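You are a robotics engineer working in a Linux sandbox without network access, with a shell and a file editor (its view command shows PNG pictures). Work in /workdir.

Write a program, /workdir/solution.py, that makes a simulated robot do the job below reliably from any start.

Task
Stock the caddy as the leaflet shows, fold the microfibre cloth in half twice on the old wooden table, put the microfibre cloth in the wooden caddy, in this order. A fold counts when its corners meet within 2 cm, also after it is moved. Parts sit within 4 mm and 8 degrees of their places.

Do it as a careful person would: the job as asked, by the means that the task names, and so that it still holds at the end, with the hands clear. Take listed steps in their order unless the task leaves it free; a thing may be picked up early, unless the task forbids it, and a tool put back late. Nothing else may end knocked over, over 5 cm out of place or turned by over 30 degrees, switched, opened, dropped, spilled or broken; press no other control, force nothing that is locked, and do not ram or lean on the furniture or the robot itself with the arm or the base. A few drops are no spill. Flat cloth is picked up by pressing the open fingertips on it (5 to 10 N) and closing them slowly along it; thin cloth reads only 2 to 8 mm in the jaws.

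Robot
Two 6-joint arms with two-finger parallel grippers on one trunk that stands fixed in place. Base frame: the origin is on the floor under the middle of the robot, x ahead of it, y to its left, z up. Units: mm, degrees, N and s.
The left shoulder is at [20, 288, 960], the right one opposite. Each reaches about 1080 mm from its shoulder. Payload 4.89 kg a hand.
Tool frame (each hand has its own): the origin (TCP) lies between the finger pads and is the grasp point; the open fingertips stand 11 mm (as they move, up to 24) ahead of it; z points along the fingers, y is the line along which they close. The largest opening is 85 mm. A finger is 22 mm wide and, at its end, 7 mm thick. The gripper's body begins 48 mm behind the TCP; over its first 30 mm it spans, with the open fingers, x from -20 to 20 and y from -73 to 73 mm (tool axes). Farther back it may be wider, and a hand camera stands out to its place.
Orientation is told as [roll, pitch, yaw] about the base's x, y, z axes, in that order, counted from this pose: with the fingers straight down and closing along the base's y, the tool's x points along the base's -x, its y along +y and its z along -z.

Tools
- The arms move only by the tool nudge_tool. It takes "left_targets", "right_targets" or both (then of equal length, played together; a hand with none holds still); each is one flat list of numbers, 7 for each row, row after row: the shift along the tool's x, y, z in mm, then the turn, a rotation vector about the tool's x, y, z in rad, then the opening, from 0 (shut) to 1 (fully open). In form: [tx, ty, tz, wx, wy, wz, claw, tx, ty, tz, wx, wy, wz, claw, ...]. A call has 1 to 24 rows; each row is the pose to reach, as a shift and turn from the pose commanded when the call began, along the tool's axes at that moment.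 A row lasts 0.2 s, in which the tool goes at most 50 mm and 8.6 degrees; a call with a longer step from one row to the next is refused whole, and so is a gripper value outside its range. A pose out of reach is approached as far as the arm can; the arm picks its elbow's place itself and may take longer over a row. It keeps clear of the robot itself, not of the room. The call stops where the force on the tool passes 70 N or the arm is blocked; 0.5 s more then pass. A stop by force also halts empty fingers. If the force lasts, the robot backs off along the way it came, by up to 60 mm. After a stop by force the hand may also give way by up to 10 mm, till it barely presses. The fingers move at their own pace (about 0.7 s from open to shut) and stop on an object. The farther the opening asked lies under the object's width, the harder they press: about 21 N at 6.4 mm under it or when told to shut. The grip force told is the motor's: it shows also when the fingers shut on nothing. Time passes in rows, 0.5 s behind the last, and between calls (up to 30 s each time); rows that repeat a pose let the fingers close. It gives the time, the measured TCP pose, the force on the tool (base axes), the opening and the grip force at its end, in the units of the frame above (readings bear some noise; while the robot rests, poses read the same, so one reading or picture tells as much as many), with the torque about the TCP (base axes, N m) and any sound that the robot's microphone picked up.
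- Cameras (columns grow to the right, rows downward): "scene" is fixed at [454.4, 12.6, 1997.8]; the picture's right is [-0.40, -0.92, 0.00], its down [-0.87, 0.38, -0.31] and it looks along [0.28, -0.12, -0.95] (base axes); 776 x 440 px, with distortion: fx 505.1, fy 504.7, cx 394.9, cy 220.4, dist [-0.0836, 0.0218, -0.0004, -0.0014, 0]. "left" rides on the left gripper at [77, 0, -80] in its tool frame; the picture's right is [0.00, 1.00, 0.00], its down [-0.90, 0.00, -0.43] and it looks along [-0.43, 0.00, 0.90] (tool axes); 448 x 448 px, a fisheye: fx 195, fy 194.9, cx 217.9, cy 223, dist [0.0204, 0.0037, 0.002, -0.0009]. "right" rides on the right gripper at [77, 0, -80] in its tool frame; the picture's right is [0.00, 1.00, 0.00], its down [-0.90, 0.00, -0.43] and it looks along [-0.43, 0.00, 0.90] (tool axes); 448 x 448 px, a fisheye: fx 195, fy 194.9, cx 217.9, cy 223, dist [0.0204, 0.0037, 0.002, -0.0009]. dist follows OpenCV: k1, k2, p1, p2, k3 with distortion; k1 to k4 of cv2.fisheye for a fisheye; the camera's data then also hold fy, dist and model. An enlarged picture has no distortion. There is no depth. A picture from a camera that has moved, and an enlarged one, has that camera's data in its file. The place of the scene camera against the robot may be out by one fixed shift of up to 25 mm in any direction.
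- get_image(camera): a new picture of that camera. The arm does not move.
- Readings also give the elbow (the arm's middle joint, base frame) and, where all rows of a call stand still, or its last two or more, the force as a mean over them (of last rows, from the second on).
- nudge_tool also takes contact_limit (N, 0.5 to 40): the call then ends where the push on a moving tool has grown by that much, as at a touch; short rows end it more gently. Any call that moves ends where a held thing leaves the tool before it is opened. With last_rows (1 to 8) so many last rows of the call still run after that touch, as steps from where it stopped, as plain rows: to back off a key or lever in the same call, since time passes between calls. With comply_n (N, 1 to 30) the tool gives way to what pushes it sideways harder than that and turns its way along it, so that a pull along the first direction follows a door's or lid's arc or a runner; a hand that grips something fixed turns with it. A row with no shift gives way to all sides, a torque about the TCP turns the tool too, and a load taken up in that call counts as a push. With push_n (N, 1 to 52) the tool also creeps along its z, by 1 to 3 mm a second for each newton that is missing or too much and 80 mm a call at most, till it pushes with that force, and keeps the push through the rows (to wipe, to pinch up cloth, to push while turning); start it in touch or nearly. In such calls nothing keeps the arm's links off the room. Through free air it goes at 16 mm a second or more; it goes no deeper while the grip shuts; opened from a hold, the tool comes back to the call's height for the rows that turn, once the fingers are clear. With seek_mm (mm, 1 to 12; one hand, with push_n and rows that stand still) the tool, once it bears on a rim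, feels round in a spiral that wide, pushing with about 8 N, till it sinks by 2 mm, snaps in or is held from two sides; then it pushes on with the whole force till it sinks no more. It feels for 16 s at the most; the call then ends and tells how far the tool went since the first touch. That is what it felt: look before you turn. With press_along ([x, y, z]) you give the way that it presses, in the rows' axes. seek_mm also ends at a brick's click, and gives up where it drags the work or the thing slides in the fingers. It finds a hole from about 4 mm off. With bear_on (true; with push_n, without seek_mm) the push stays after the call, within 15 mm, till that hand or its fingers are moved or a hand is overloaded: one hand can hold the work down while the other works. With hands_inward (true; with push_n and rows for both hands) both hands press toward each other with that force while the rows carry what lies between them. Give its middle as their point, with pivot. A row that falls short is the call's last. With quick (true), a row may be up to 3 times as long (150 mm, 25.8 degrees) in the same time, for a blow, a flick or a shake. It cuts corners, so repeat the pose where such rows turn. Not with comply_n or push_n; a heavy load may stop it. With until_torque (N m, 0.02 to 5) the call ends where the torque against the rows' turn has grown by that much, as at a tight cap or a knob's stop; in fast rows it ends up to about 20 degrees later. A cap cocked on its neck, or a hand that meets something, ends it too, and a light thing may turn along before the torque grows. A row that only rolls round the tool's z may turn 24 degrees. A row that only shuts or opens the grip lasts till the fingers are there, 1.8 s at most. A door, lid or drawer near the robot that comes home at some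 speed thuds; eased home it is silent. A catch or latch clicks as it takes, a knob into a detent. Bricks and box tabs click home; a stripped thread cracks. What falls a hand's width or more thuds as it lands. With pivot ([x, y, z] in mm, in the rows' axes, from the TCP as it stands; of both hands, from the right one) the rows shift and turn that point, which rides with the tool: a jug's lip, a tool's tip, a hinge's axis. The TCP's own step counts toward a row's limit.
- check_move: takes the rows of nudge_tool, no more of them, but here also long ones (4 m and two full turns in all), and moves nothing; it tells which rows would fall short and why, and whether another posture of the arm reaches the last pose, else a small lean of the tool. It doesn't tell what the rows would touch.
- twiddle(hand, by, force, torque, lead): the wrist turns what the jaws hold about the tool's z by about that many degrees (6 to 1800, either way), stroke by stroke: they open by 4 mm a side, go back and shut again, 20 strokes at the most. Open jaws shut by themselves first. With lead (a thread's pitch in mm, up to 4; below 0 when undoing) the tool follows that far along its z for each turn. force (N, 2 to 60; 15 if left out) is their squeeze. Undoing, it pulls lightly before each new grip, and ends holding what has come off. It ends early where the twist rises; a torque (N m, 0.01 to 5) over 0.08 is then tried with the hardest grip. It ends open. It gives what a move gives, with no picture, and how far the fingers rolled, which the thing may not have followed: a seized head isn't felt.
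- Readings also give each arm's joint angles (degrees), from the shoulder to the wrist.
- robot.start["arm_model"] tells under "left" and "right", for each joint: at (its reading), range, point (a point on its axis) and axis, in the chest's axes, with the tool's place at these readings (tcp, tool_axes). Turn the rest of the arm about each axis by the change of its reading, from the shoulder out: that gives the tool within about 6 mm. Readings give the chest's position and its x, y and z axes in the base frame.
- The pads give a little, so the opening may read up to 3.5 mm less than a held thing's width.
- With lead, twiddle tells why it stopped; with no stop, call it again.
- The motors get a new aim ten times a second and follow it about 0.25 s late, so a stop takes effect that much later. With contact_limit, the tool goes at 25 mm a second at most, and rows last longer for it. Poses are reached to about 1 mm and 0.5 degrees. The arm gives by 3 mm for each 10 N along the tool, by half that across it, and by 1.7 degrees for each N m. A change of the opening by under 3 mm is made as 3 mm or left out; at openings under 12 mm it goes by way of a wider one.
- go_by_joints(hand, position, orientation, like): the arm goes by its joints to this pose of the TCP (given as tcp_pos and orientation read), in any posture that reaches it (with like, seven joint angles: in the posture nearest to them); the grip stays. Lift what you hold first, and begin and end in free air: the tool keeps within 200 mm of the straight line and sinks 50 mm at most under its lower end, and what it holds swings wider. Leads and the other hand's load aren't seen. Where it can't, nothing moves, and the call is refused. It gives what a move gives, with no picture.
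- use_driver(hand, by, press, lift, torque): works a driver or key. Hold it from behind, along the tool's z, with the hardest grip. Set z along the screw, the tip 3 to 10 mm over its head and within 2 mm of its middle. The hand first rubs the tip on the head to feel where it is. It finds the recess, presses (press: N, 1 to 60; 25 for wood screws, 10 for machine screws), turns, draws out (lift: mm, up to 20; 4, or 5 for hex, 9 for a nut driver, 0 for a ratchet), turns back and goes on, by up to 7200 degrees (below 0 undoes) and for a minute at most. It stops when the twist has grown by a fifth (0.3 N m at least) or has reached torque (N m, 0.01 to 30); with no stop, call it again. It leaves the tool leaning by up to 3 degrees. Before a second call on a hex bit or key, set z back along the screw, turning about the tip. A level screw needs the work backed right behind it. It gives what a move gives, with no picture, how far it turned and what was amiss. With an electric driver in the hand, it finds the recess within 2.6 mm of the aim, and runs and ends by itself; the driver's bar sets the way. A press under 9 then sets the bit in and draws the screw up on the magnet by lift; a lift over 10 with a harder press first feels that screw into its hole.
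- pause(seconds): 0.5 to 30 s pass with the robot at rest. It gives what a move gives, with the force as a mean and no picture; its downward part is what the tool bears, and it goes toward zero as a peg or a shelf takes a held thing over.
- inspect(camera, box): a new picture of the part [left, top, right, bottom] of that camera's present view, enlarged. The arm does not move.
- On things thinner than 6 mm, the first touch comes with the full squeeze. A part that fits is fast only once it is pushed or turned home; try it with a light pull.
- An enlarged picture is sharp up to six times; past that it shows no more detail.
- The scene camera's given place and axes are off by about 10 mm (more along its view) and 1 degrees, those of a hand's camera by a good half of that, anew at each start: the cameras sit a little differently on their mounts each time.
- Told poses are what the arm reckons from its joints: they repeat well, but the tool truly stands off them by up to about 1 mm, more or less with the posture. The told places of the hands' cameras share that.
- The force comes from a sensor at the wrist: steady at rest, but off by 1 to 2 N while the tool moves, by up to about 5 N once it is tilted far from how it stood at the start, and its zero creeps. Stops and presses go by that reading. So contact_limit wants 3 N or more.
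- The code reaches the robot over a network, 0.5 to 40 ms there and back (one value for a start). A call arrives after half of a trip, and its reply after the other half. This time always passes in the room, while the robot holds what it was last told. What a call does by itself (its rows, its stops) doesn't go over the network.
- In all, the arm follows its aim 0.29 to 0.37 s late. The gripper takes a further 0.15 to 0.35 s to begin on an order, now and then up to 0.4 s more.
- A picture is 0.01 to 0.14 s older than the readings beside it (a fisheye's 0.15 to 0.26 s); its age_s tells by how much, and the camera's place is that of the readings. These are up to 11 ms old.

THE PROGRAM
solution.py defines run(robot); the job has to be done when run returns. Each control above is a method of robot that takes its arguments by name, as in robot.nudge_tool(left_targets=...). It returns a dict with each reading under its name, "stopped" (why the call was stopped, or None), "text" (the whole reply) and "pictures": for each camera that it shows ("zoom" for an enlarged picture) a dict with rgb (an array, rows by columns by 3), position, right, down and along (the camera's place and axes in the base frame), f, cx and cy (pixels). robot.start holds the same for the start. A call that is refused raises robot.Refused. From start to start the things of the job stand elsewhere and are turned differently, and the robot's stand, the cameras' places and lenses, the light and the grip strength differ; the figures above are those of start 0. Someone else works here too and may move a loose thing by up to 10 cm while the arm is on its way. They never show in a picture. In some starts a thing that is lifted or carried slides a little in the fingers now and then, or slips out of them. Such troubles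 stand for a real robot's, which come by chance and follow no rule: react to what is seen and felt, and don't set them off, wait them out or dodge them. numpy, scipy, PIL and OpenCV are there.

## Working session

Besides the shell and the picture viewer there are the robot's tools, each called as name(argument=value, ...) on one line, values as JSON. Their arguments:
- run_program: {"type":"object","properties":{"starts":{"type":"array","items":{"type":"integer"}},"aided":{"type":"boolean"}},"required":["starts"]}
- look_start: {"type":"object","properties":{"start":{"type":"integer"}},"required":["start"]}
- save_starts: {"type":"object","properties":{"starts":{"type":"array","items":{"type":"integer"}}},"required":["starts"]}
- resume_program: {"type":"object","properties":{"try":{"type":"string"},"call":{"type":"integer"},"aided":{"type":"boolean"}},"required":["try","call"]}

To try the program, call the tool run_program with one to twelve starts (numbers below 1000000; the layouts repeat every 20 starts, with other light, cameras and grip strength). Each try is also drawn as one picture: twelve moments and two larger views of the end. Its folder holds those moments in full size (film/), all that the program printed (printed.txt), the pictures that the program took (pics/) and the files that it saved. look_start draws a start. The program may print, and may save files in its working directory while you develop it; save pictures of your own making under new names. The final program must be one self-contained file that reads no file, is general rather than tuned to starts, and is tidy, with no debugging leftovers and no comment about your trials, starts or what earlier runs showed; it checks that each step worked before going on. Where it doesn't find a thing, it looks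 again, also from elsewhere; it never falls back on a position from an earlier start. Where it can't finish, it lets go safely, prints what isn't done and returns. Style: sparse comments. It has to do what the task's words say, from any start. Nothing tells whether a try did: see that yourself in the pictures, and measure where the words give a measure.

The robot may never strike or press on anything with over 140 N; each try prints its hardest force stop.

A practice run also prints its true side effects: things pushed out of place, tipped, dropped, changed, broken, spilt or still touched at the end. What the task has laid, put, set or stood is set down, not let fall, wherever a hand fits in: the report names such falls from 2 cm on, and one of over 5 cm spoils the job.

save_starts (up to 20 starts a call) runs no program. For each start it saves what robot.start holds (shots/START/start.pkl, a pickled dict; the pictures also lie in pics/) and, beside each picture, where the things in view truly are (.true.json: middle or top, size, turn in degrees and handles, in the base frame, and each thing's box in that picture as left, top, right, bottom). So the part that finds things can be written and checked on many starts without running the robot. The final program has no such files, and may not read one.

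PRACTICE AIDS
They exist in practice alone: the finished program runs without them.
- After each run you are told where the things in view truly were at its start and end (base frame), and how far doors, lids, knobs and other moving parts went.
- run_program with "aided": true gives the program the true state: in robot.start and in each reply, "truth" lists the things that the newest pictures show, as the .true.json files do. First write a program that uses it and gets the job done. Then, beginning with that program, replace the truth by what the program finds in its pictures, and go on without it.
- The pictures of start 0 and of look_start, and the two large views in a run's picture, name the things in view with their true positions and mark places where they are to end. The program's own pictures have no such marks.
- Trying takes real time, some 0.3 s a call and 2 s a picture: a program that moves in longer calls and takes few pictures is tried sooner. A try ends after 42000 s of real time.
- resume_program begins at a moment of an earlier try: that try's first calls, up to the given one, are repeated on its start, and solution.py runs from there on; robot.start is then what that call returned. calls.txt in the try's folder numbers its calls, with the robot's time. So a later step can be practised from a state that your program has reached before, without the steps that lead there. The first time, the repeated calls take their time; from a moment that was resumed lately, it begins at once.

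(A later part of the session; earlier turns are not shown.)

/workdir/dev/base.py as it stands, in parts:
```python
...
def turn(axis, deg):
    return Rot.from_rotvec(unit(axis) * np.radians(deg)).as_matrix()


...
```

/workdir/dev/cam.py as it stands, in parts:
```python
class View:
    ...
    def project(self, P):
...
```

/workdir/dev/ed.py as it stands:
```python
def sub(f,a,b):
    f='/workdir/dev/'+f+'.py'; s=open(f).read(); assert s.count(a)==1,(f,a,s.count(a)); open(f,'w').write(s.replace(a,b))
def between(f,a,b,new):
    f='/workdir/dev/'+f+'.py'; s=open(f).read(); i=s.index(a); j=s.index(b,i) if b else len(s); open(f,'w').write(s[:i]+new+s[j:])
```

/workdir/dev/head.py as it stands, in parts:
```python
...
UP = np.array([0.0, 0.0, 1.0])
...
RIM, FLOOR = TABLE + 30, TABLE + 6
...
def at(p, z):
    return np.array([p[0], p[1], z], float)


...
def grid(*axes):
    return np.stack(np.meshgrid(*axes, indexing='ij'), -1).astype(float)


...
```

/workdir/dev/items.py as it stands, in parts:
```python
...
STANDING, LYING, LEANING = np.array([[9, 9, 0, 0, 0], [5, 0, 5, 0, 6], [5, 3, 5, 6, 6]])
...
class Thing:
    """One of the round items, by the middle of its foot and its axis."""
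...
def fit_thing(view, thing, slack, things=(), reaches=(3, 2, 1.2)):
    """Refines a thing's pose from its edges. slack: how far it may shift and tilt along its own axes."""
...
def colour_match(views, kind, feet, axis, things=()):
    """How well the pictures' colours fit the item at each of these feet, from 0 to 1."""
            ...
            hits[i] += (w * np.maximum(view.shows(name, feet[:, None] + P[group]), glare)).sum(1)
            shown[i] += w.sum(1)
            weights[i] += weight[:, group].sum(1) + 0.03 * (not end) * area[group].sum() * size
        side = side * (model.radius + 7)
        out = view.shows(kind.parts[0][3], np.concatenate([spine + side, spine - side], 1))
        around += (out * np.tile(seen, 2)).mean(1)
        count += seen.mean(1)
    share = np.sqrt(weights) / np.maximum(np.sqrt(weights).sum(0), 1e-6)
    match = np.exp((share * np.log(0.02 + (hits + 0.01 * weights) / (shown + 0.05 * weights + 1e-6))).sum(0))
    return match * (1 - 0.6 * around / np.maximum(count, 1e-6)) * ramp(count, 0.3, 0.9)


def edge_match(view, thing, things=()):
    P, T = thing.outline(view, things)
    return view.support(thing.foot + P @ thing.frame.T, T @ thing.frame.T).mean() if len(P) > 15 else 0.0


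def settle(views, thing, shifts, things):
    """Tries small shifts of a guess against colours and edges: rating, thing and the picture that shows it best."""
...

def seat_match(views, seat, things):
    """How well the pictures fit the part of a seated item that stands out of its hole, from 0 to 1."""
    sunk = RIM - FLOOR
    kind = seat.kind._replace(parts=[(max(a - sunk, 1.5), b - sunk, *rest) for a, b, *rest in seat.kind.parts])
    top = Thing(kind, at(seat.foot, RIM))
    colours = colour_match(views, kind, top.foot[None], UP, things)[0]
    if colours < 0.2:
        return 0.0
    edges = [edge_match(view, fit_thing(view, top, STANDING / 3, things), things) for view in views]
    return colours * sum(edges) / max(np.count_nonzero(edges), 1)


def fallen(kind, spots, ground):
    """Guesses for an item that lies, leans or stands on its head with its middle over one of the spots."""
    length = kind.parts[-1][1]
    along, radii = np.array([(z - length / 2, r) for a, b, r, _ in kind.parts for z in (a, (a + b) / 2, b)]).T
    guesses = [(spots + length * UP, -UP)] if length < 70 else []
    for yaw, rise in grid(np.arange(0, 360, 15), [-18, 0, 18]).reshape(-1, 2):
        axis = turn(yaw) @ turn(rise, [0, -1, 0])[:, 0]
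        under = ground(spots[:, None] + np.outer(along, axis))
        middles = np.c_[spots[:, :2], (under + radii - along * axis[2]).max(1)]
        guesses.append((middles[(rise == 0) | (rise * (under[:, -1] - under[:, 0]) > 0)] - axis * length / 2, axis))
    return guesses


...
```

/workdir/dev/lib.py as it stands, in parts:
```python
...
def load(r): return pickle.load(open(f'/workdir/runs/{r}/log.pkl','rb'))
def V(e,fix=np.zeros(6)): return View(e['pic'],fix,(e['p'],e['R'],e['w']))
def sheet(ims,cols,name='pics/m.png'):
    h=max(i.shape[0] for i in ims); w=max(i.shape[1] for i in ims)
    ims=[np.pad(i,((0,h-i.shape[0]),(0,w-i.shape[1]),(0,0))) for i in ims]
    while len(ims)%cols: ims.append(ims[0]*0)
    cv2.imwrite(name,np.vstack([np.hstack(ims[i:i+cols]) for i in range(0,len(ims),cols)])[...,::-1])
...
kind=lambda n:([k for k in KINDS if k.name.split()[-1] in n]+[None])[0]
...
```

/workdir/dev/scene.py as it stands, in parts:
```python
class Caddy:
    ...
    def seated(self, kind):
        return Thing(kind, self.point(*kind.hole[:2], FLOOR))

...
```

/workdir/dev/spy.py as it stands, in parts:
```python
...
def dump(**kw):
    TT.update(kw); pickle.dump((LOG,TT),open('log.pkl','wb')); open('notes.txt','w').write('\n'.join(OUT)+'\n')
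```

```bash
cd /workdir; ls -la runs/079_start72*/log.pkl; cat > dev/mk_tilt.py <<'E'
import os; os.environ['PARTS']='head geo see items scene body bench stock'
exec(open('/workdir/dev/lib.py').read())
cases=[]; ims=[]
for s in range(720,728):
    try: L,T=load(f'079_start{s}')
    except Exception as e: print(s,e); continue
    for i,e in enumerate(L):
        if 'filled' in e and 'filled' in L[i+1]:
            k=kind(e['tag'][6:]); t=[t for x in L[i:i+4] for t in x['truth'] if t['name'].endswith(k.name)][0]
            if not cases: print(t)
            cases.append(dict(start=s,kind=k.name,truth=t,fix=T['fix'],caddy=e['caddy'],filled=e['filled'],views=L[i:i+4]))
pickle.dump(cases,open('/workdir/dev/tilt.pkl','wb')); print(len(cases))
E
python dev/mk_tilt.py; sed -n 1,110p runs/079_start720/notes.txt | cut -c1-190
```

```text
-rw-r--r-- 1 agent agent 192424453 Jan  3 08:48 runs/079_start720/log.pkl
-rw-r--r-- 1 agent agent 187573155 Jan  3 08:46 runs/079_start721/log.pkl
-rw-r--r-- 1 agent agent 352048809 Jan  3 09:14 runs/079_start722/log.pkl
-rw-r--r-- 1 agent agent 111366387 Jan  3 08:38 runs/079_start723/log.pkl
-rw-r--r-- 1 agent agent  83511842 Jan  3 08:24 runs/079_start724/log.pkl
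-rw-r--r-- 1 agent agent 125893784 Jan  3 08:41 runs/079_start725/log.pkl
-rw-r--r-- 1 agent agent  95606691 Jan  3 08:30 runs/079_start726/log.pkl
-rw-r--r-- 1 agent agent 185165946 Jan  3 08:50 runs/079_start727/log.pkl
{'name': 'orange screw jar', 'centre': [860.0, -234.0, 800.0], 'size': [56.0, 56.0, 61.0], 'yaw': 6.0, 'tilt': 43, 'foot_top_z': [757.0, 843.0]}
47
 14    26 survey [ 0.9  7.8  3.8  1.9 -2.7 -0. ] [ 730.2 -178.7   -0.4  777.1] 0.87 0.58 0.76
 14    26 seated 0.00 0.64
 14    26 locate screw jar 6 380 0.64 [ 575.4 -336.8  780.5] tilt 0.00 err [1.4 0.2 0.5] 0
 14    26 seated 0.00 0.78
 14    26 locate grease tub 6 380 0.78 [ 591.8 -418.1  776. ] tilt 0.00 err [ 0.8 -0.1  0. ] 0
 14    26 seated 0.00 0.67
 14    26 locate cleaner can 6 380 0.67 [ 662.8 -322.   806. ] tilt 0.00 err [0.8 0.  0. ] 0
 14    26 seated 0.00 0.53
 14    26 locate oil bottle 6 380 0.53 [ 954.3 -360.7  801. ] tilt 0.00 err [-0.7 -0.7  0. ] 0
 14    26 seated 0.00 0.62
 14    26 locate torch 6 380 0.62 [ 816.7 -436.2  808.8] tilt 0.00 err [-0.3 -0.2 -0.2] 0
 14    26 seated 0.00 0.62
 14    26 locate brush 6 380 0.62 [ 726.3 -393.4  803.5] tilt 0.00 err [-0.7 -0.4  0.5] 0
 14    26 plan 16 24.65 (0, 0)
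 14    26 travel 24 16 [[736, -57, 905], [599, -193, 904], [575, -277, 901], [575, -337, 901]]
 17    45 caddy 0.60 [ 730.8 -179.6   -0.7  777.1] err [ 0.8 -1.6 -0.7]
 17    45 seated 0.00 0.62
 17    45 locate screw jar 1 15 0.62 [ 573.6 -338.9  780.5] tilt 0.00 err [-0.4 -1.9  0.5] 0
 18    50    TRUTH moved orange screw jar [574.0, -337.0, 780.0] [538.0, -379.0, 780.0] 0
 19    50 caddy 0.29 [ 730.1 -179.8   -0.6  777.1] err [ 0.1 -1.8 -0.6]
 19    50 seated 0.00 0.13
 19    50 fallen 0.18
 19    50 locate screw jar 1 15 0.13 [ 572.3 -350.4  780.5] tilt 0.00 err [34.3 28.6  0.5] 0
 19    50 seated 0.00 0.12
 19    50 fallen 0.25
 19    50 locate screw jar 1 130 0.12 [ 581.6 -369.5  780.5] tilt 0.00 err [43.6  9.5  0.5] 0
 19    50 RETRY screw jar it is not where it was
 23    60 caddy 0.88 [ 729.6 -178.7   -0.3  777.1] err [-0.4 -0.7 -0.3]
 25    62 caddy 0.82 [ 730.5 -179.5   -0.4  777.1] err [ 0.5 -1.5 -0.4]
 25    62 seated 0.00 0.31
 25    62 fallen 0.30
 25    62 locate screw jar 2 450 0.31 [ 538.4 -380.3  780.5] tilt 0.00 err [ 0.4 -1.3  0.5] 0
 27    70 caddy 0.98 [ 730.  -178.4   -0.4  777.1] err [-0.  -0.4 -0.4]
 27    70 seated 0.00 0.57
 27    70 fallen 0.57
 27    70 locate screw jar 3 450 0.57 [ 538.1 -378.1  780.5] tilt 0.00 err [0.1 0.9 0.5] 0
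 27    70 plan 16 25.95 (0, 0)
 27    70 travel 24 5 [[601, -302, 901], [538, -378, 901]]
 29    76 caddy 0.95 [ 730.4 -178.3   -0.4  777.1] err [ 0.4 -0.3 -0.4]
 29    76 seated 0.00 0.52
 29    76 locate screw jar 1 15 0.52 [ 537.7 -378.4  780.5] tilt 0.00 err [-0.3  0.6  0.5] 0
 29    76 seated 0.00 0.41
 29    76 locate grease tub 1 130 0.41 [ 721.6 -532.9  776. ] tilt 0.00 err [ 130.6 -114.9    0. ] 0
 31    80 caddy 0.60 [ 730.2 -178.2   -0.4  777.1] err [ 0.2 -0.2 -0.4]
 31    80 seated 0.00 0.48
 31    80 locate screw jar 1 15 0.48 [ 537.5 -378.8  780.5] tilt 0.00 err [-0.5  0.2  0.5] 0
 34    86 grip 54.30 31.40 [-0.6, -0.1, 0.3]
 35    86 reference 0.86 [-0.9  0.6  2.3] [ 0. -0.  0.]
 35    86 travel 8 48 [[538, -379, 823], [550, -331, 823], [578, -283, 853], [626, -235, 852], [670, -235, 829], [718, -235, 829], [766, -235, 853], [814, -239, 853], [850, -237, 853]]
 37    92 caddy 0.92 [ 730.4 -178.4   -0.4  777.1] err [ 0.4 -0.4 -0.4]
 38    92 held 0.87 [-0.2 -0.   0.3] [ 0.2 -0.2  0. ] [ 553.5 -306.6  831.2] tilt 0.30 err [-0.5  0.4  0.2] 0
 38    92 travel 8 39 [[554, -307, 853], [602, -259, 853], [646, -235, 829], [694, -235, 829], [742, -235, 852], [790, -235, 853], [838, -239, 853], [850, -237, 853]]
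 40   101 caddy 0.91 [ 730.5 -178.6   -0.5  777.1] err [ 0.5 -0.6 -0.5]
 41   101 held 0.84 [ 0.2 -0.2  0. ] [ 0. -0.  0.] [ 685.9 -234.9  806.4] tilt 0.30 err [-0.1  0.1 -0.6] 1
 41   101 travel 8 22 [[686, -235, 829], [734, -234, 851], [782, -234, 853], [826, -238, 853], [850, -238, 853]]
 43   106 caddy 0.85 [ 730.9 -178.6   -0.4  777.1] err [ 0.9 -0.6 -0.4]
 44   106 held 0.86 [-0.  -0.3  0.2] [ 0. -0.  0.] [ 741.7 -233.4  829.3] tilt 0.30 err [-0.3 -0.4 -0.7] 1
 44   106 travel 8 15 [[742, -234, 852], [790, -234, 853], [834, -238, 853], [851, -238, 853]]
 46   112 caddy 0.91 [ 730.2 -178.5   -0.4  777.1] err [ 0.2 -0.5 -0.4]
 47   112 held 0.83 [ 0.2 -0.1  0.2] [ 0. -0.  0.] [ 850.3 -237.3  830.7] tilt 0.30 err [-0.7 -0.3 -0.3] 0
 50   116    TRUTH moved orange screw jar [841.0, -239.0, 810.0] [860.0, -234.0, 800.0] 43
 55   125 RELEASED screw jar 10,3,13/43
 56   128 RETRY screw jar released
 60   132 caddy 0.88 [ 728.9 -178.9   -0.5  777.1] err [-1.1 -0.9 -0.5]
 62   135 caddy 0.76 [ 730.4 -179.4   -0.6  777.1] err [ 0.4 -1.4 -0.6]
 64   140 caddy 0.78 [ 729.9 -178.8   -0.3  777.1] err [-0.1 -0.8 -0.3]
 64   140 seated 0.32 0.24
 64   140 fallen 0.40
 64   140 locate screw jar 3 450 0.40 [ 853.6 -237.1  808. ] tilt 90.00 err [-6.4 -3.1  8. ] 43
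 64   140 plan 16 18.28 (0, 31)
 64   140 travel 24 9 [[828, -201, 903], [828, -205, 912], [831, -241, 912]]
 67   154 caddy 0.89 [ 731.3 -178.7   -0.5  777.1] err [ 1.3 -0.7 -0.5]
 67   154 seated 0.20 0.20
 67   154 fallen 0.36
 67   154 locate screw jar 1 15 0.36 [ 853.1 -239.2  808. ] tilt 90.00 err [-6.9 -5.2  8. ] 43
 69   158 caddy 0.89 [ 731.4 -178.6   -0.5  777.1] err [ 1.4 -0.6 -0.5]
 69   158 seated 0.30 0.17
 69   158 fallen 0.29
 69   158 locate screw jar 1 15 0.30 [ 851.  -237.6  786.5] tilt 0.00 err [ -9.   -3.6 -13.5] 43
 69   158 RETRY screw jar it is not where it was
 73   165 caddy 0.89 [ 729.8 -178.8   -0.5  777.1] err [-0.2 -0.8 -0.5]
 75   168 caddy 0.75 [ 730.4 -179.5   -0.6  777.1] err [ 0.4 -1.5 -0.6]
 77   174 caddy 0.79 [ 730.  -178.7   -0.3  777.1] err [-0.  -0.7 -0.3]
 77   174 seated 0.32 0.25
 77   174 fallen 0.42
 77   174 locate screw jar 3 450 0.42 [ 854.6 -236.6  808. ] tilt 90.00 err [-5.4 -2.6  8. ] 43
 77   174 plan 16 13.00 (0, 54)
 77   174 travel 24 10 [[828, -204, 904], [827, -205, 918], [827, -241, 919]]
 80   188 caddy 0.94 [ 732.6 -178.    -0.5  777.1] err [ 2.6  0.  -0.5]
 80   188 seated 0.36 0.27
 80   188 fallen 0.47
 80   188 locate screw jar 1 15 0.47 [ 857.  -234.5  808. ] tilt 90.00 err [-3.  -0.5  8. ] 43
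 81   190 plan 16 -39.98 (2, 0)
 81   190 travel 24 15 [[827, -241, 919], [839, -229, 916], [851, -229, 907], [870, -232, 906]]
 84   200 caddy 0.91 [ 730.  -178.8   -0.5  777.1] err [ 0.  -0.8 -0.5]
 84   200 seated 0.26 0.30
 84   200 fallen 0.41
 84   200 locate screw jar 1 15 0.41 [ 852.5 -238.1  808. ] tilt 90.00 err [-7.5 -4.1  8. ] 43
 85   202 plan 16 -28.34 (2, 15)
 85   202 travel 24 11 [[870, -233, 906], [866, -238, 913], [866, -238, 916]]
 88   210 caddy 0.83 [ 730.9 -178.3   -0.4  777.1] err [ 0.9 -0.3 -0.4]
 88   210 seated 0.14 0.38
 88   210 fallen 0.37
 88   210 locate screw jar 1 15 0.38 [ 874.7 -232.   810.5] tilt 0.00 err [14.7  2.  10.5] 43
 89   212 plan 16 25.55 (0, 0)
 89   212 travel 24 3 [[867, -238, 916], [875, -232, 912]]
 91   215 caddy 0.89 [ 730.7 -178.7   -0.4  777.1] err [ 0.7 -0.7 -0.4]
 91   215 seated 0.11 0.29
 91   215 locate screw jar 1 15 0.29 [ 875.3 -232.3  810.5] tilt 0.00 err [15.3  1.7 10.5] 43
 93   217 caddy 0.91 [ 730.6 -178.4   -0.4  777.1] err [ 0.6 -0.4 -0.4]
```

```bash
cd /workdir && cat > dev/v_tilt.py <<'E'
import os; os.environ['PARTS']='head geo see items scene body bench stock'
exec(open('/workdir/dev/lib.py').read())
C=pickle.load(open('/workdir/dev/tilt.pkl','rb')); ims=[]
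for i,c in enumerate(C):
    t=c['truth']; k=kind(c['kind']); cad=Caddy(c['caddy']); d=np.array(t['centre'])-cad.seated(k).middle
    print(i,c['start'],k.name,d.round(),'r %.0f'%np.hypot(*d[:2]),t['tilt'],t['foot_top_z'])
    if 5<t['tilt']<70 and len(ims)<40:
        for e in c['views'][:2]:
            v=V(e,c['fix']); u=v.project(np.array(t['centre'])).round().astype(int); im=np.pad(v.rgb,((60,60),(60,60),(0,0)))[u[1]+15:u[1]+105,u[0]+15:u[0]+105]
            im=cv2.resize(im,(180,180),interpolation=cv2.INTER_CUBIC); cv2.putText(im,f"{i} {t['tilt']}",(3,15),0,.5,(0,255,255),2); ims.append(im)
sheet(ims,8)
E
python dev/v_tilt.py
```

```text
0 720 screw jar [10.  3. 14.] r 11 43 [757.0, 843.0]
1 720 grease tub [-2.  9. 14.] r 9 37 [761.0, 832.0]
2 720 cleaner can [-4. 20. 12.] r 20 25 [764.0, 885.0]
3 720 oil bottle [-1.  2.  0.] r 2 0 [756.0, 858.0]
4 720 torch [ 6. -2. 23.] r 6 17 [776.0, 900.0]
5 720 brush [ 1.  1. -0.] r 1 0 [756.0, 863.0]
6 721 screw jar [-9.  3. 14.] r 9 65 [753.0, 848.0]
7 721 grease tub [ 0.  7. 13.] r 7 20 [760.0, 831.0]
8 721 cleaner can [-195.  -41.  -35.] r 200 89 [749.0, 805.0]
9 721 oil bottle [-2.  0.  1.] r 2 1 [756.0, 859.0]
10 721 torch [ 58.  -7. -32.] r 59 109 [743.0, 823.0]
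11 721 brush [-9.  9. 16.] r 13 16 [771.0, 880.0]
12 722 screw jar [-5.  9. 14.] r 10 33 [754.0, 847.0]
13 722 grease tub [ 8.  5. 14.] r 9 38 [755.0, 838.0]
14 722 cleaner can [19.  2. 12.] r 19 24 [764.0, 885.0]
15 722 oil bottle [ 6. 22. 12.] r 23 30 [764.0, 874.0]
16 722 torch [  5. -17.   1.] r 18 65 [774.0, 858.0]
17 723 screw jar [  1. -10.  14.] r 10 28 [757.0, 846.0]
18 723 grease tub [  2. -15.  24.] r 15 0 [780.0, 832.0]
19 723 cleaner can [-21.   8.  10.] r 23 32 [761.0, 884.0]
20 723 oil bottle [-140.  141.  -36.] r 199 90 [753.0, 789.0]
21 723 torch [ 45.  50. -50.] r 67 88 [743.0, 786.0]
22 723 brush [-7. 21. 12.] r 22 29 [768.0, 874.0]
23 724 screw jar [-9. -4. 14.] r 10 31 [755.0, 847.0]
24 724 grease tub [-3.  7. 15.] r 7 51 [757.0, 837.0]
25 724 cleaner can [-31.  34. -13.] r 46 90 [776.0, 821.0]
26 724 oil bottle [12.  8. 12.] r 15 21 [765.0, 874.0]
27 724 torch [ 46.  56. -50.] r 73 88 [741.0, 788.0]
28 724 brush [-71. -69. -42.] r 99 90 [754.0, 780.0]
29 725 screw jar [ -0. -12.  14.] r 12 49 [751.0, 849.0]
30 725 grease tub [  1. -14.  24.] r 14 0 [780.0, 832.0]
31 725 cleaner can [ 1. -1.  0.] r 1 0 [756.0, 868.0]
32 725 oil bottle [ 1. -1.  0.] r 1 0 [756.0, 858.0]
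33 725 torch [-40. -24. -21.] r 47 88 [774.0, 814.0]
34 725 brush [-14. -17.  12.] r 22 29 [768.0, 875.0]
35 726 screw jar [-1. -2. -0.] r 2 0 [756.0, 817.0]
36 726 grease tub [-6. -5. 15.] r 8 25 [760.0, 834.0]
37 726 cleaner can [-13. -46. -13.] r 47 90 [776.0, 821.0]
38 726 oil bottle [-16. -12.  13.] r 20 26 [765.0, 875.0]
39 726 torch [-44.  25. -21.] r 50 88 [771.0, 817.0]
40 726 brush [-25.  12.  10.] r 28 36 [766.0, 871.0]
41 727 screw jar [-3.  5. 14.] r 6 23 [762.0, 840.0]
42 727 grease tub [-2. -9. 14.] r 9 35 [757.0, 836.0]
43 727 cleaner can [-14.  40. -13.] r 42 90 [776.0, 822.0]
44 727 oil bottle [ 1. -1.  0.] r 1 0 [756.0, 858.0]
45 727 torch [ 63.   6. -51.] r 63 88 [741.0, 787.0]
46 727 brush [ -8.  75. -32.] r 75 105 [752.0, 804.0]
```

View /workdir/pics/m.png

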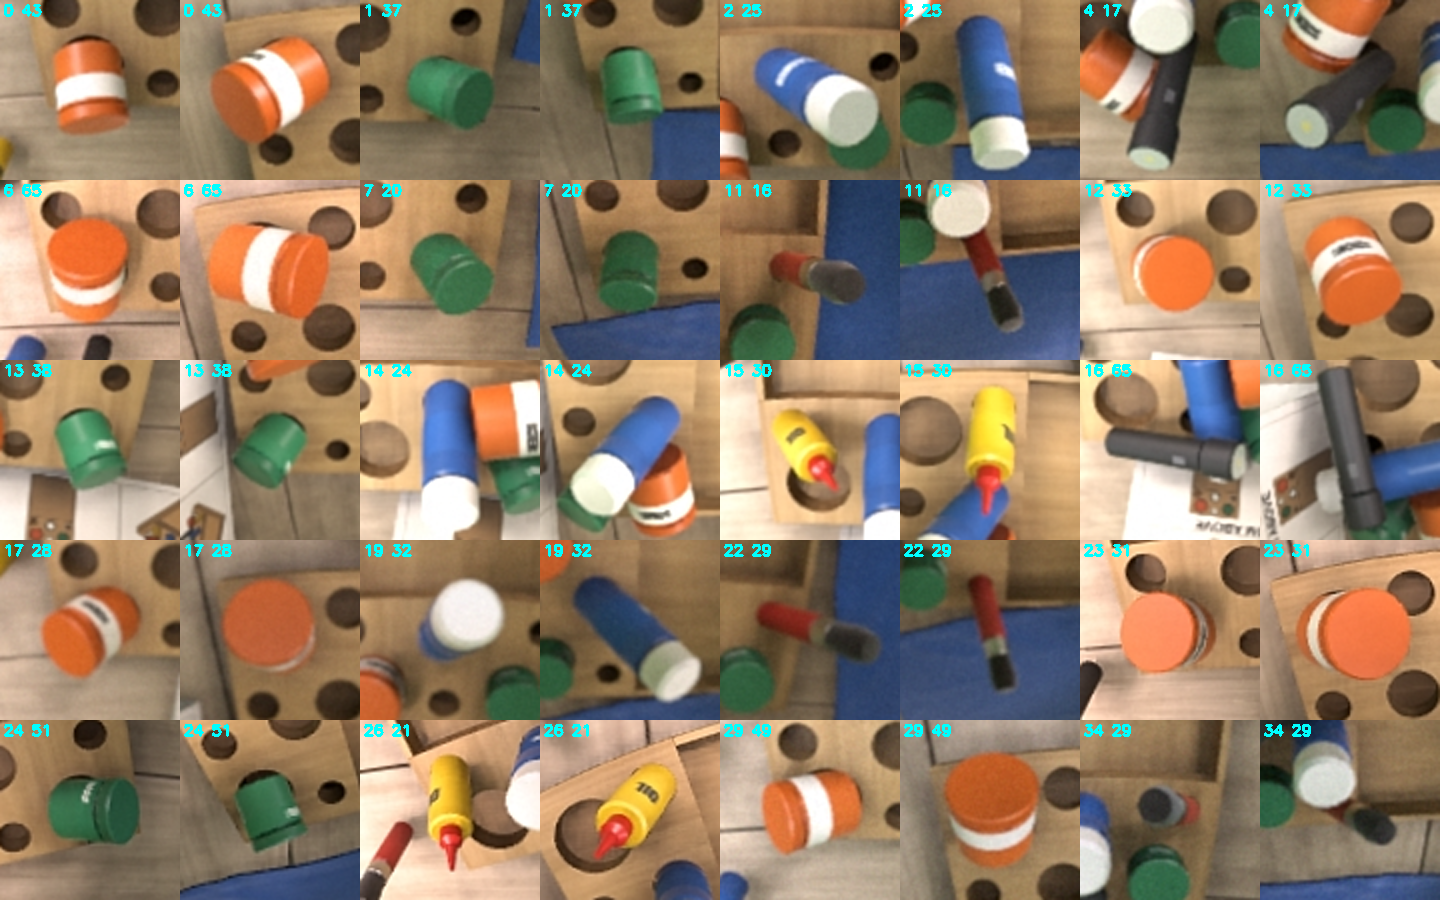

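```bash
cd /workdir && for s in 720 721 722 724 727; do echo == $s; grep -B3 "TRUTH moved wooden" runs/079_start$s/notes.txt | grep -v "seated\|fallen\|^--" | grep -v "TRUTH moved [ogbysr]" | cut -c1-150 | head -24; done; grep -h "RETRY" runs/079_start72*/notes.txt | cut -c11- | sed 's/^ //' | sort | uniq -c | sort -rn | head -30
```

```text
== 720
554  1397 caddy 0.72 [ 729.9 -178.4   -0.4  777.1] err [-0.1 -0.4 -0.4]
555  1397 held 0.76 [ 0.3 -1.2  0.3] [ 0. -0.  0.] [ 901.9 -289.9  849.7] tilt 0.40 err [-0.1  0.1 -0.3] 0
555  1397 travel 8 16 [[899, -290, 865], [860, -258, 865], [812, -258, 865], [796, -256, 865]]
556  1402    TRUTH moved wooden caddy [730.0, -178.0, 765.0] [726.0, -174.0, 765.0] 0
557  1402 caddy 0.34 [ 728.7 -178.4   -0.3  777.1] err [ 2.7 -4.4 -0.3]
558  1402 held 0.76 [ 0.5 -1.6  1. ] [ 0. -0.  0.] [ 876.8 -262.5  852.2] tilt 0.30 err [-0.2  0.5  0.2] 1
558  1402 travel 8 12 [[874, -264, 866], [832, -256, 866], [796, -256, 866]]
559  1404    TRUTH moved wooden caddy [726.0, -174.0, 765.0] [723.0, -171.0, 765.0] 0
563  1407 caddy 0.67 [ 720.8 -169.4    0.1  777.1] err [-0.2 -0.4  0.1]
564  1407 held 0.75 [ 0.6 -1.2 -0.3] [-0. -0.  0.] [ 867.8 -255.3  851.8] tilt 0.40 err [-0.2 -0.3 -0.2] 1
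564  1407 travel 8 11 [[866, -256, 866], [816, -248, 866], [788, -247, 866]]
565  1412    TRUTH moved wooden caddy [721.0, -169.0, 765.0] [706.0, -153.0, 765.0] 0
600  1468 caddy 0.67 [ 706.1 -155.1    1.4  777.1] err [ 0.1 -2.1  0.4]
601  1468 held 0.40 [33.5 -2.2 -7.7] [-19.9   1.2   3.7] [ 835.7 -230.7  862.5] tilt 19.70 err [-1.3 -1.7  0.5] 19
601  1468 travel 8 15 [[844, -220, 910], [840, -212, 911], [840, -164, 911], [840, -149, 911]]
602  1471    TRUTH moved wooden caddy [706.0, -153.0, 765.0] [705.0, -149.0, 765.0] 0
610  1482 caddy 0.73 [ 704.1 -147.     2.8  777.1] err [ 0.1 -1.  -0.2]
611  1482 held 0.58 [ 24.1   0.1 -14.9] [-12.6   1.    6.8] [ 852.5 -157.1  861.8] tilt 13.80 err [ 2.5 -2.1  1.8] 16
611  1482 travel 8 4 [[847, -152, 909], [842, -143, 909]]
612  1486    TRUTH moved wooden caddy [704.0, -146.0, 765.0] [685.0, -140.0, 765.0] 0
622  1494 caddy 0.71 [ 684.3 -140.6    5.2  777.1] err [-0.7 -0.6  0.2]
623  1494 held 0.61 [ 2.2 -0.9  0.2] [-3.4  1.5  2.8] [ 839.9 -140.8  943.6] tilt 6.10 err [ 0.9 -2.8 -0.4] 6
623  1494 travel 8 4 [[840, -143, 909], [823, -134, 908]]
624  1500    TRUTH moved wooden caddy [685.0, -140.0, 765.0] [679.0, -140.0, 765.0] 0
== 721
145   352 held 0.65 [-1.5 -0.4  2.4] [ 1.6  0.  -1.9] [ 819.3 -104.8  840.3] tilt 1.70 err [ 0.3 -1.8  1.3] 5
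147   356 lower 23.53 [1.2, -2.4, -1.6]
148   358 again [ 0.7 -1.  22.1] [1.2, -1.9, -2.9]
149   376    TRUTH moved wooden caddy [698.0, -45.0, 765.0] [704.0, -47.0, 765.0] 0
209   488 held 0.58 [ 2.4  0.6 -0.7] [-1.1 -0.1 -0.2] [827.3   9.  828.1] tilt 0.50 err [ 4.3  1.  10.1] 14
211   491 lower 32.26 [0.5, -0.2, 0.4]
212   493 again [ 0.9  0.  32.2] [0.9, -0.1, 0.6]
213   502    TRUTH moved wooden caddy [704.0, -47.0, 765.0] [700.0, -49.0, 765.0] 0
216   504 held 0.48 [-3.8  0.3  4. ] [ 0. -0. -0.] [832.    7.8 827. ] tilt 1.10 err [ 6.  -1.2  6. ] 14
218   508 lower 30.07 [0.1, -0.8, 0.1]
219   510 again [ 1.1  0.1 29.3] [1.1, -1.8, 0.3]
220   519    TRUTH moved wooden caddy [700.0, -49.0, 765.0] [694.0, -50.0, 765.0] 0
227   537    STOP stopped in row 2 (right hand): it sank and bears again, or is held from two sides; the commanded pose is now t [821.5, 8.3, 827.2]
227   537 seek [ 4.1  2.6 17. ] [-1.7, -1.7, 0.6]
228   539    TRUTH moved wooden caddy [692.0, -50.0, 765.0] [692.0, -42.0, 785.0] 11
229   539 caddy 0.32 [696.4 -50.1  -0.3 780.8] err [ 4.4 -8.1 -1.3]
230   539 held 0.65 [ 0.8 -3.   1.9] [0.8 3.5 0.3] [822.5   8.7 829.6] tilt 1.40 err [ 5.5 -4.3  7.6] 13
231   542    TRUTH moved wooden caddy [692.0, -42.0, 784.0] [691.0, -29.0, 807.0] 23
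244   554 caddy 0.22 [695.9 -51.5  -0.4 780.8] err [  4.9 -35.5  -0.4]
245   554 held 0.52 [-0.2  1.   0.4] [-0.2  0.1 -0. ] [823.    9.  911.8] tilt 1.50 err [  6.  -10.   -3.2] 24
247   556 caddy 0.21 [695.5 -50.7  -0.9 780.8] err [  4.5 -47.7  -0.9]
248   556    TRUTH moved wooden caddy [691.0, -3.0, 810.0] [676.0, 9.0, 767.0] 1
== 722
 75   163 held 0.60 [ 4.2 -0.2 -2.5] [-0.3 -0.2 -0.1] [ 748.2 -304.9  834.9] tilt 0.20 err [-5.8  3.1 -1.1] 19
 77   167 lower 22.83 [-1.4, -0.4, 0.5]
 78   169 again [-0.5 -0.3 22.6] [-0.6, -0.2, 0.0]
 79   184    TRUTH moved wooden caddy [630.0, -246.0, 765.0] [643.0, -257.0, 765.0] 0
 85   189 held 0.64 [ 1.7 -0.2  0.3] [-1.6 -0.5 -0.5] [ 761.1 -318.7  831.6] tilt 0.70 err [-4.9  4.3 -1.4] 22
 87   192 lower 21.52 [-0.9, 0.4, 0.3]
 88   194 again [-0.8  0.2 21.4] [0.0, 0.9, 0.2]
 89   211    TRUTH moved wooden caddy [643.0, -257.0, 765.0] [651.0, -270.0, 765.0] 0
 95   217 held 0.65 [ 2.3  0.1 -1.7] [-1.5  1.  -0.4] [ 768.4 -334.2  831.9] tilt 0.80 err [-4.6  7.8 -1.1] 24
 97   220 lower 23.10 [-0.8, 0.3, 0.4]
 98   222 again [-0.5  0.1 22.9] [0.2, 0.4, -0.1]
 99   236    TRUTH moved wooden caddy [651.0, -270.0, 765.0] [653.0, -281.0, 765.0] 0
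105   243 held 0.66 [ 2.4 -0.3  1.8] [-3.  -0.8 -0.8] [ 766.7 -351.4  830.4] tilt 2.20 err [-9.3 -0.4 -1.6] 26
107   247 lower 21.95 [-1.5, 1.4, 1.1]
108   248 again [-0.5  0.4 21.7] [-0.8, 0.6, -0.2]
109   264    TRUTH moved wooden caddy [653.0, -281.0, 765.0] [666.0, -284.0, 765.0] 0
115   269 held 0.70 [-0.1 -1.3  0.4] [-0.  0.  0.] [ 779.6 -355.2  830.6] tilt 0.30 err [-8.4 -0.2 -2.4] 27
117   273 lower 21.75 [-0.9, 1.0, 0.8]
118   274 again [-0.5 -0.  21.7] [-0.7, 0.4, 0.3]
119   285    TRUTH moved wooden caddy [666.0, -284.0, 765.0] [672.0, -284.0, 765.0] 0
125   290 held 0.68 [ 0.2 -0.9  0.7] [-0. -0.  0.] [ 786.  -354.3  830.6] tilt 0.10 err [-9.  -0.3 -2.4] 28
127   294 lower 21.65 [-1.1, -0.3, 0.6]
128   295 again [-0.4  0.1 21.6] [-0.9, 0.4, 0.4]
129   311    TRUTH moved wooden caddy [673.0, -284.0, 765.0] [684.0, -284.0, 765.0] 0
== 724
 79   144 held 0.27 [-0.5  0.2 22.8] [-0.  0.  0.] [ 810.2 -184.7  845.4] tilt 0.10 err [-7.8 -0.7  9.4] 31
 81   148 lower 33.91 [-0.8, -0.2, 1.2]
 82   150 again [-0.2 -0.1 33.8] [-0.7, 0.0, 0.5]
 83   162    TRUTH moved wooden caddy [688.0, -134.0, 765.0] [554.0, -165.0, 765.0] 0
213   406 held 0.43 [-0.5  0.1  0.9] [ 0. -0.  0.] [ 640.6 -218.9  886.7] tilt 0.30 err [ 9.6  8.1 -0.3] 20
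215   411 lower 24.48 [0.0, 0.0, 0.0]
216   412 again [ 0.6  0.4 24.3] [-0.3, 0.5, 0.1]
217   427    TRUTH moved wooden caddy [554.0, -165.0, 765.0] [557.0, -173.0, 765.0] 0
299   591 grip 22.00 26.20 [-0.6, 0.8, 0.5]
300   591 reference 0.76 [ 0.4 -0.4  0.3] [-1.5  0.5  0. ]
300   591 travel 8 42 [[703, -286, 835], [697, -270, 835], [697, -222, 835], [677, -198, 835], [629, -150, 835], [581, -122, 835], [533, -146, 865], [
301   598    TRUTH moved wooden caddy [557.0, -173.0, 765.0] [552.0, -156.0, 765.0] 0
302   602    TRUTH moved wooden caddy [552.0, -156.0, 765.0] [542.0, -142.0, 765.0] 0
== 727
 61   115 held 0.29 [-13.4  -1.9  19.2] [8.6 2.1 0.7] [ 869.9 -185.4  830.5] tilt 0.00 err [-4.1  4.6 10.5] 22
 63   119 lower 33.30 [-1.4, -0.1, -0.6]
 64   120 again [-1.2  0.7 33.4] [-1.6, 0.4, 0.2]
 65   130    TRUTH moved wooden caddy [749.0, -131.0, 765.0] [746.0, -138.0, 765.0] 0
 71   135 held 0.32 [-9.1  0.3 22.7] [-0. -0.  0.] [ 864.2 -195.8  831. ] tilt 0.20 err [-1.8  6.2  9. ] 27
 73   139 lower 33.20 [-0.8, 0.3, 0.2]
 74   140 again [-0.3  0.8 33. ] [-0.6, 0.3, -0.2]
 75   154    TRUTH moved wooden caddy [746.0, -138.0, 765.0] [739.0, -141.0, 765.0] 0
 81   159 held 0.31 [-4.5 -1.3  9.5] [0.8 1.3 0. ] [ 856.6 -202.3  830.4] tilt 0.10 err [-0.4  6.7  8.4] 32
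 83   163 lower 31.60 [-0.9, 0.1, -1.1]
 84   164 again [-0.2  0.5 31.3] [-1.5, 1.4, 0.6]
 85   177    TRUTH moved wooden caddy [739.0, -141.0, 765.0] [734.0, -144.0, 765.0] 0
 91   186 held 0.27 [-5.2  0.3 10.2] [0. 0. 0.] [ 848.8 -209.7  830. ] tilt 0.10 err [ 6.8 -0.7  7. ] 38
 93   190 lower 31.80 [0.5, -0.1, -0.8]
 94   191 again [ 1.1  0.2 30.7] [1.4, 1.0, 1.2]
 95   209    TRUTH moved wooden caddy [734.0, -144.0, 765.0] [725.0, -134.0, 765.0] 0
101   214 held 0.31 [22.7 -1.2  2. ] [-36.9   1.7  13.5] [ 840.9 -199.2  830.4] tilt 0.20 err [ 5.9 -3.2  3.4] 45
103   218 lower 28.40 [0.2, -0.4, -0.4]
104   219 again [ 1.  -0.5 27.6] [1.0, -1.2, 0.6]
105   234    TRUTH moved wooden caddy [725.0, -134.0, 765.0] [717.0, -127.0, 765.0] 0
427  1110 held 0.68 [-0.7  0.2  1.2] [-0.1  0.1 -0.1] [836.5 -75.9 828.9] tilt 0.30 err [ 1.5  3.1 -0.1] 7
429  1113 lower 22.44 [0.3, -0.5, -2.7]
430  1114 again [ 0.7  0.3 22.4] [1.2, -1.1, -3.0]
431  1123    TRUTH moved wooden caddy [711.0, -124.0, 765.0] [706.0, -128.0, 765.0] 0
     27 RETRY torch there is no room for the fingers
     15 RETRY screw jar it does not keep still
     14 RETRY brush there is no room for the fingers
     13 RETRY screw jar it is not where it was
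     12 RETRY brush it is not where it was
      9 RETRY grease tub it is not where it was
      8 RETRY torch released
      8 RETRY screw jar released
      8 RETRY oil bottle released
      8 RETRY grease tub released
      8 RETRY cleaner can released
      7 RETRY torch it would not go in
      7 RETRY cleaner can it is not where it was
      7 RETRY brush released
      6 RETRY screw jar the grip missed
      5 RETRY cleaner can it is nowhere to be seen
      5 RETRY brush it is nowhere to be seen
      3 RETRY torch it does not keep still
      3 RETRY cleaner can there is no room for the fingers
      2 RETRY torch it slipped from the fingers
      2 RETRY oil bottle it is nowhere to be seen
      2 RETRY oil bottle it is not where it was
      2 RETRY grease tub there is no room for the fingers
      2 RETRY cleaner can it slipped from the fingers
      1 RETRY torch it is nowhere to be seen
      1 RETRY screw jar there is no room for the fingers
      1 RETRY screw jar it would not go in
      1 RETRY screw jar it slipped from the fingers
      1 RETRY grease tub the grip missed
      1 RETRY grease tub it would not go in
```

```bash
cd /workdir && python - <<'E'
exec(open('/workdir/dev/ed.py').read())
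between('items','def seat_match(','def fallen(','''def match(views, thing, things):
    """How well all the pictures fit a thing whose place is known to a few millimetres, from 0 to 1."""
    colours = colour_match(views, thing.kind, thing.foot[None], thing.axis, things)[0]
    if colours < 0.2:
        return 0.0
    edges = [edge_match(view, fit_thing(view, thing, STANDING / 3, things), things) for view in views]
    return colours * sum(edges) / max(np.count_nonzero(edges), 1)


def above_rim(seat):
    """The part of a seated item that stands out of its hole."""
    sunk = RIM - FLOOR
    parts = [(max(a - sunk, 1.5), b - sunk, *rest) for a, b, *rest in seat.kind.parts]
    return Thing(seat.kind._replace(parts=parts), at(seat.foot, RIM))


def cocked(views, seat, things):
    """The best guess for an item that has jammed askew in the mouth of its hole."""
    def posed(tilt, yaw):
        axis = turn(yaw) @ turn(tilt, [0, 1, 0]) @ UP
        back = 1.5 + 1.2 * seat.radius * (1 - axis[2])
        return Thing(seat.kind, at(seat.foot, RIM + (tilt - 48) / 3) - back * turn(yaw)[:, 0], axis)

    def rough(angles):
        thing = posed(*angles)
        return sum(settle([view], thing, np.zeros((1, 3)), things)[0] for view in views)

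    best = max(grid(np.arange(22, 70, 9), np.arange(0, 360, 18)).reshape(-1, 2), key=rough)
    for step in (3.5, 1.5):
        best = max(best + grid([-step, 0, step], np.arange(-2, 3) * step).reshape(-1, 2), key=rough)
    return posed(*best)


''')
sub('items','''    match = np.exp((share''','''    fit = np.exp((share''')
sub('items','''    return match * (1 - 0.6''','''    return fit * (1 - 0.6''')
E
grep -n "match\b" dev/items.py dev/bench.py dev/stock.py | grep -v "_match(" ; cat > dev/t_tilt.py <<'E'
import os; os.environ['PARTS']='head geo see items scene body bench stock'
exec(open('/workdir/dev/lib.py').read())
note=lambda *a,**k:None
C=pickle.load(open('/workdir/dev/tilt.pkl','rb'))
for i,c in list(enumerate(C))[int(sys.argv[1])::2]:
    t=c['truth']; k=kind(c['kind']); cad=Caddy(c['caddy']); seat=cad.seated(k)
    o=[cad]+[cad.seated(kind(n)) for n in c['filled']]; line='%2d %-6s %3d'%(i,k.name.split()[-1],t['tilt'])
    for views in ([V(e,c['fix']) for e in c['views'][:2]],[V(e,c['fix']) for e in c['views'][2:4]],[V(c['views'][2],c['fix'])]):
        t0=time.time(); th=cocked(views,seat,o); dt=time.time()-t0
        line+=' | seat %2d cock %2d tilt %2d err %4.1f %.1fs'%(99*match(views,above_rim(seat),o),99*match(views,th,o),np.degrees(np.arccos(th.axis[2])),min(99,np.linalg.norm(th.middle-t['centre'])),dt)
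    print(line,flush=True)
E
export OMP_NUM_THREADS=1 OPENBLAS_NUM_THREADS=1; (python dev/t_tilt.py 0 > /tmp/a0 & python dev/t_tilt.py 1 > /tmp/a1; wait); sort -k3n /tmp/a0 /tmp/a1
```

```text
dev/items.py:172:            i = match.argmax()
dev/items.py:173:            if match[i] > 0.15:
dev/items.py:174:                ranked.append((match[i], Thing(kind, feet[i], axis)))
dev/items.py:175:                match = match * (np.linalg.norm(feet - feet[i], axis=1) > 14)
dev/items.py:193:def match(views, thing, things):
 3 bottle   0 | seat 64 cock 10 tilt 30 err 23.1 1.0s | seat 60 cock 13 tilt 63 err 35.4 1.0s | seat 23 cock 10 tilt 27 err 24.4 0.5s
 5 brush    0 | seat 59 cock 12 tilt 58 err 37.6 1.2s | seat 51 cock 10 tilt 42 err 32.4 1.2s | seat 23 cock  6 tilt 39 err 30.3 0.6s
18 tub      0 | seat 26 cock 39 tilt 21 err 14.0 0.8s | seat 41 cock 42 tilt 39 err 11.1 0.8s | seat 17 cock 57 tilt 36 err 11.6 0.4s
30 tub      0 | seat 30 cock 30 tilt 30 err 12.8 0.8s | seat 30 cock 40 tilt 38 err 10.5 0.8s | seat 14 cock 65 tilt 27 err 11.9 0.4s
31 can      0 | seat 78 cock 12 tilt 54 err 33.5 1.1s | seat 64 cock 11 tilt 66 err 35.5 1.1s | seat 28 cock 13 tilt 67 err 35.6 0.6s
32 bottle   0 | seat 61 cock 10 tilt 25 err 22.4 1.0s | seat 59 cock 10 tilt 21 err 19.8 1.0s | seat 24 cock  9 tilt 21 err 20.2 0.5s
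35 jar      0 | seat 74 cock 25 tilt 16 err 14.0 1.1s | seat 74 cock 25 tilt 59 err 16.3 1.1s | seat 83 cock 25 tilt 67 err 14.0 0.5s
44 bottle   0 | seat 59 cock 14 tilt 19 err 18.3 0.9s | seat 52 cock 13 tilt 25 err 21.4 0.9s | seat 26 cock 15 tilt 25 err 21.4 0.5s
 9 bottle   1 | seat 61 cock  9 tilt 32 err 24.5 1.0s | seat 55 cock 11 tilt 61 err 35.8 1.0s | seat 22 cock  9 tilt 67 err 36.3 0.5s
11 brush   16 | seat 13 cock 22 tilt 72 err 35.5 1.3s | seat  0 cock 35 tilt 16 err  4.4 1.3s | seat  0 cock 15 tilt 16 err  4.3 0.6s
 4 torch   17 | seat 13 cock 30 tilt 18 err 15.6 1.0s | seat 11 cock 22 tilt 16 err 15.0 1.0s | seat  0 cock 30 tilt 16 err 15.0 0.5s
 7 tub     20 | seat 46 cock 72 tilt 23 err  1.6 0.9s | seat 38 cock 88 tilt 19 err  1.6 0.9s | seat 31 cock 91 tilt 18 err  1.8 0.5s
26 bottle  21 | seat 14 cock 72 tilt 20 err  0.8 1.0s | seat 19 cock 72 tilt 20 err  0.9 1.0s | seat 14 cock 71 tilt 21 err  1.8 0.5s
41 jar     23 | seat 30 cock 67 tilt 25 err  2.8 1.1s | seat 24 cock 75 tilt 21 err  2.3 1.1s | seat 22 cock 74 tilt 21 err  2.3 0.5s
14 can     24 | seat  0 cock 83 tilt 23 err  1.4 0.9s | seat  0 cock 83 tilt 23 err  1.4 1.0s | seat  0 cock 78 tilt 23 err  1.4 0.5s
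 2 can     25 | seat 11 cock 78 tilt 24 err  1.3 1.0s | seat  0 cock 80 tilt 23 err  1.4 1.0s | seat  0 cock 79 tilt 23 err  1.4 0.5s
36 tub     25 | seat 22 cock 74 tilt 27 err  1.0 0.8s | seat 21 cock 67 tilt 27 err  1.1 0.9s | seat 19 cock 88 tilt 25 err  1.6 0.4s
38 bottle  26 | seat 11 cock 64 tilt 25 err  2.0 1.0s | seat 12 cock 63 tilt 25 err  2.0 1.0s | seat  7 cock 66 tilt 25 err  1.8 0.5s
17 jar     28 | seat 19 cock 73 tilt 28 err  1.7 1.1s | seat 16 cock 80 tilt 25 err  2.4 1.1s | seat 14 cock 81 tilt 25 err  2.7 0.6s
22 brush   29 | seat 13 cock 54 tilt 30 err  2.3 1.2s | seat  0 cock 60 tilt 28 err  1.4 1.2s | seat  0 cock 59 tilt 28 err  1.9 0.6s
34 brush   29 | seat  9 cock 27 tilt 27 err  2.2 1.2s | seat 11 cock 60 tilt 27 err  1.8 1.2s | seat  0 cock 55 tilt 28 err  1.8 0.6s
15 bottle  30 | seat 14 cock 68 tilt 29 err  1.7 0.9s | seat 14 cock 69 tilt 32 err  1.2 0.9s | seat  0 cock 74 tilt 30 err  1.1 0.4s
23 jar     31 | seat 19 cock 66 tilt 28 err  1.1 1.1s | seat 16 cock 68 tilt 28 err  1.1 1.1s | seat 12 cock 54 tilt 29 err  0.9 0.6s
19 can     32 | seat  0 cock 65 tilt 32 err  2.6 1.1s | seat  0 cock 76 tilt 30 err  1.5 1.1s | seat  0 cock 72 tilt 30 err  1.5 0.6s
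12 jar     33 | seat 26 cock 69 tilt 29 err  1.6 1.0s | seat 27 cock 79 tilt 29 err  1.5 1.1s | seat 11 cock 74 tilt 29 err  1.6 0.6s
42 tub     35 | seat 26 cock 78 tilt 34 err  1.6 0.8s | seat 22 cock 68 tilt 36 err  1.5 0.8s | seat 28 cock 75 tilt 32 err  1.6 0.4s
40 brush   36 | seat  6 cock 68 tilt 36 err  0.6 1.2s | seat  8 cock 70 tilt 36 err  0.6 1.2s | seat  0 cock 65 tilt 36 err  0.6 0.6s
 1 tub     37 | seat 46 cock 60 tilt 30 err  2.0 0.8s | seat 35 cock 75 tilt 30 err  2.0 0.8s | seat 22 cock 78 tilt 30 err  2.1 0.4s
13 tub     38 | seat 52 cock 77 tilt 24 err  2.9 0.8s | seat 48 cock 77 tilt 36 err  1.6 0.8s | seat 42 cock 78 tilt 30 err  1.8 0.4s
 0 jar     43 | seat 32 cock 64 tilt 38 err  1.2 1.1s | seat 31 cock 67 tilt 36 err  1.9 1.1s | seat 35 cock 63 tilt 34 err  1.3 0.5s
29 jar     49 | seat 25 cock 81 tilt 46 err  2.5 1.1s | seat 27 cock 77 tilt 45 err  2.5 1.1s | seat 24 cock 80 tilt 45 err  2.2 0.6s
24 tub     51 | seat 50 cock 76 tilt 49 err  1.0 0.8s | seat 47 cock 79 tilt 47 err  1.1 0.8s | seat 27 cock 79 tilt 47 err  1.1 0.4s
 6 jar     65 | seat 25 cock 63 tilt 63 err  2.6 1.1s | seat 29 cock 73 tilt 61 err  2.0 1.1s | seat 24 cock 78 tilt 61 err  2.0 0.6s
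16 torch   65 | seat 12 cock 17 tilt 21 err 34.3 0.9s | seat 14 cock 18 tilt 41 err 17.5 0.9s | seat 14 cock 17 tilt 20 err 36.3 0.5s
21 torch   88 | seat  0 cock  8 tilt 45 err 64.7 1.0s | seat  0 cock 13 tilt 49 err 62.1 1.0s | seat  0 cock 20 tilt 18 err 80.2 0.5s
27 torch   88 | seat  9 cock 10 tilt 34 err 99.0 1.1s | seat  0 cock 20 tilt 72 err 51.6 1.1s | seat  0 cock 25 tilt 63 err 56.3 0.5s
33 torch   88 | seat 15 cock 22 tilt 36 err 39.0 1.1s | seat 16 cock 21 tilt 30 err 41.0 1.1s | seat 11 cock 38 tilt 38 err 34.4 0.6s
39 torch   88 | seat 12 cock 39 tilt 34 err 42.0 1.0s | seat 11 cock 34 tilt 32 err 42.2 1.0s | seat 14 cock 35 tilt 34 err 39.7 0.5s
45 torch   88 | seat  8 cock  9 tilt 63 err 61.5 1.0s | seat  0 cock 10 tilt 66 err 54.4 1.0s | seat  0 cock 13 tilt 34 err 69.4 0.5s
 8 can     89 | seat  0 cock  0 tilt 27 err 99.0 1.1s | seat  0 cock  0 tilt 38 err 99.0 1.1s | seat  0 cock  0 tilt 65 err 99.0 0.6s
20 bottle  90 | seat  0 cock  0 tilt 30 err 99.0 0.9s | seat  0 cock  0 tilt 25 err 99.0 0.9s | seat 13 cock 12 tilt 16 err 99.0 0.5s
25 can     90 | seat  0 cock 27 tilt 47 err 23.8 1.1s | seat  0 cock 31 tilt 39 err 27.7 1.1s | seat  0 cock 19 tilt 38 err 28.3 0.6s
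28 brush   90 | seat  0 cock  0 tilt 39 err 99.0 1.3s | seat  0 cock  0 tilt 21 err 99.0 1.2s | seat  0 cock  8 tilt 29 err 99.0 0.6s
37 can     90 | seat  0 cock 23 tilt 65 err 16.0 1.1s | seat  0 cock 27 tilt 65 err 15.2 1.1s | seat  0 cock 39 tilt 65 err 15.2 0.5s
43 can     90 | seat  7 cock 42 tilt 72 err  9.3 1.0s | seat  0 cock 44 tilt 65 err 11.9 1.0s | seat  0 cock 46 tilt 59 err 14.9 0.5s
46 brush  105 | seat  0 cock 19 tilt 62 err 49.0 1.2s | seat  0 cock 16 tilt 56 err 51.9 1.2s | seat  0 cock 15 tilt 54 err 53.0 0.6s
10 torch  109 | seat  8 cock 14 tilt 72 err 29.1 1.1s | seat  0 cock 19 tilt 72 err 30.0 1.1s | seat  0 cock 20 tilt 37 err 49.5 0.5s
```

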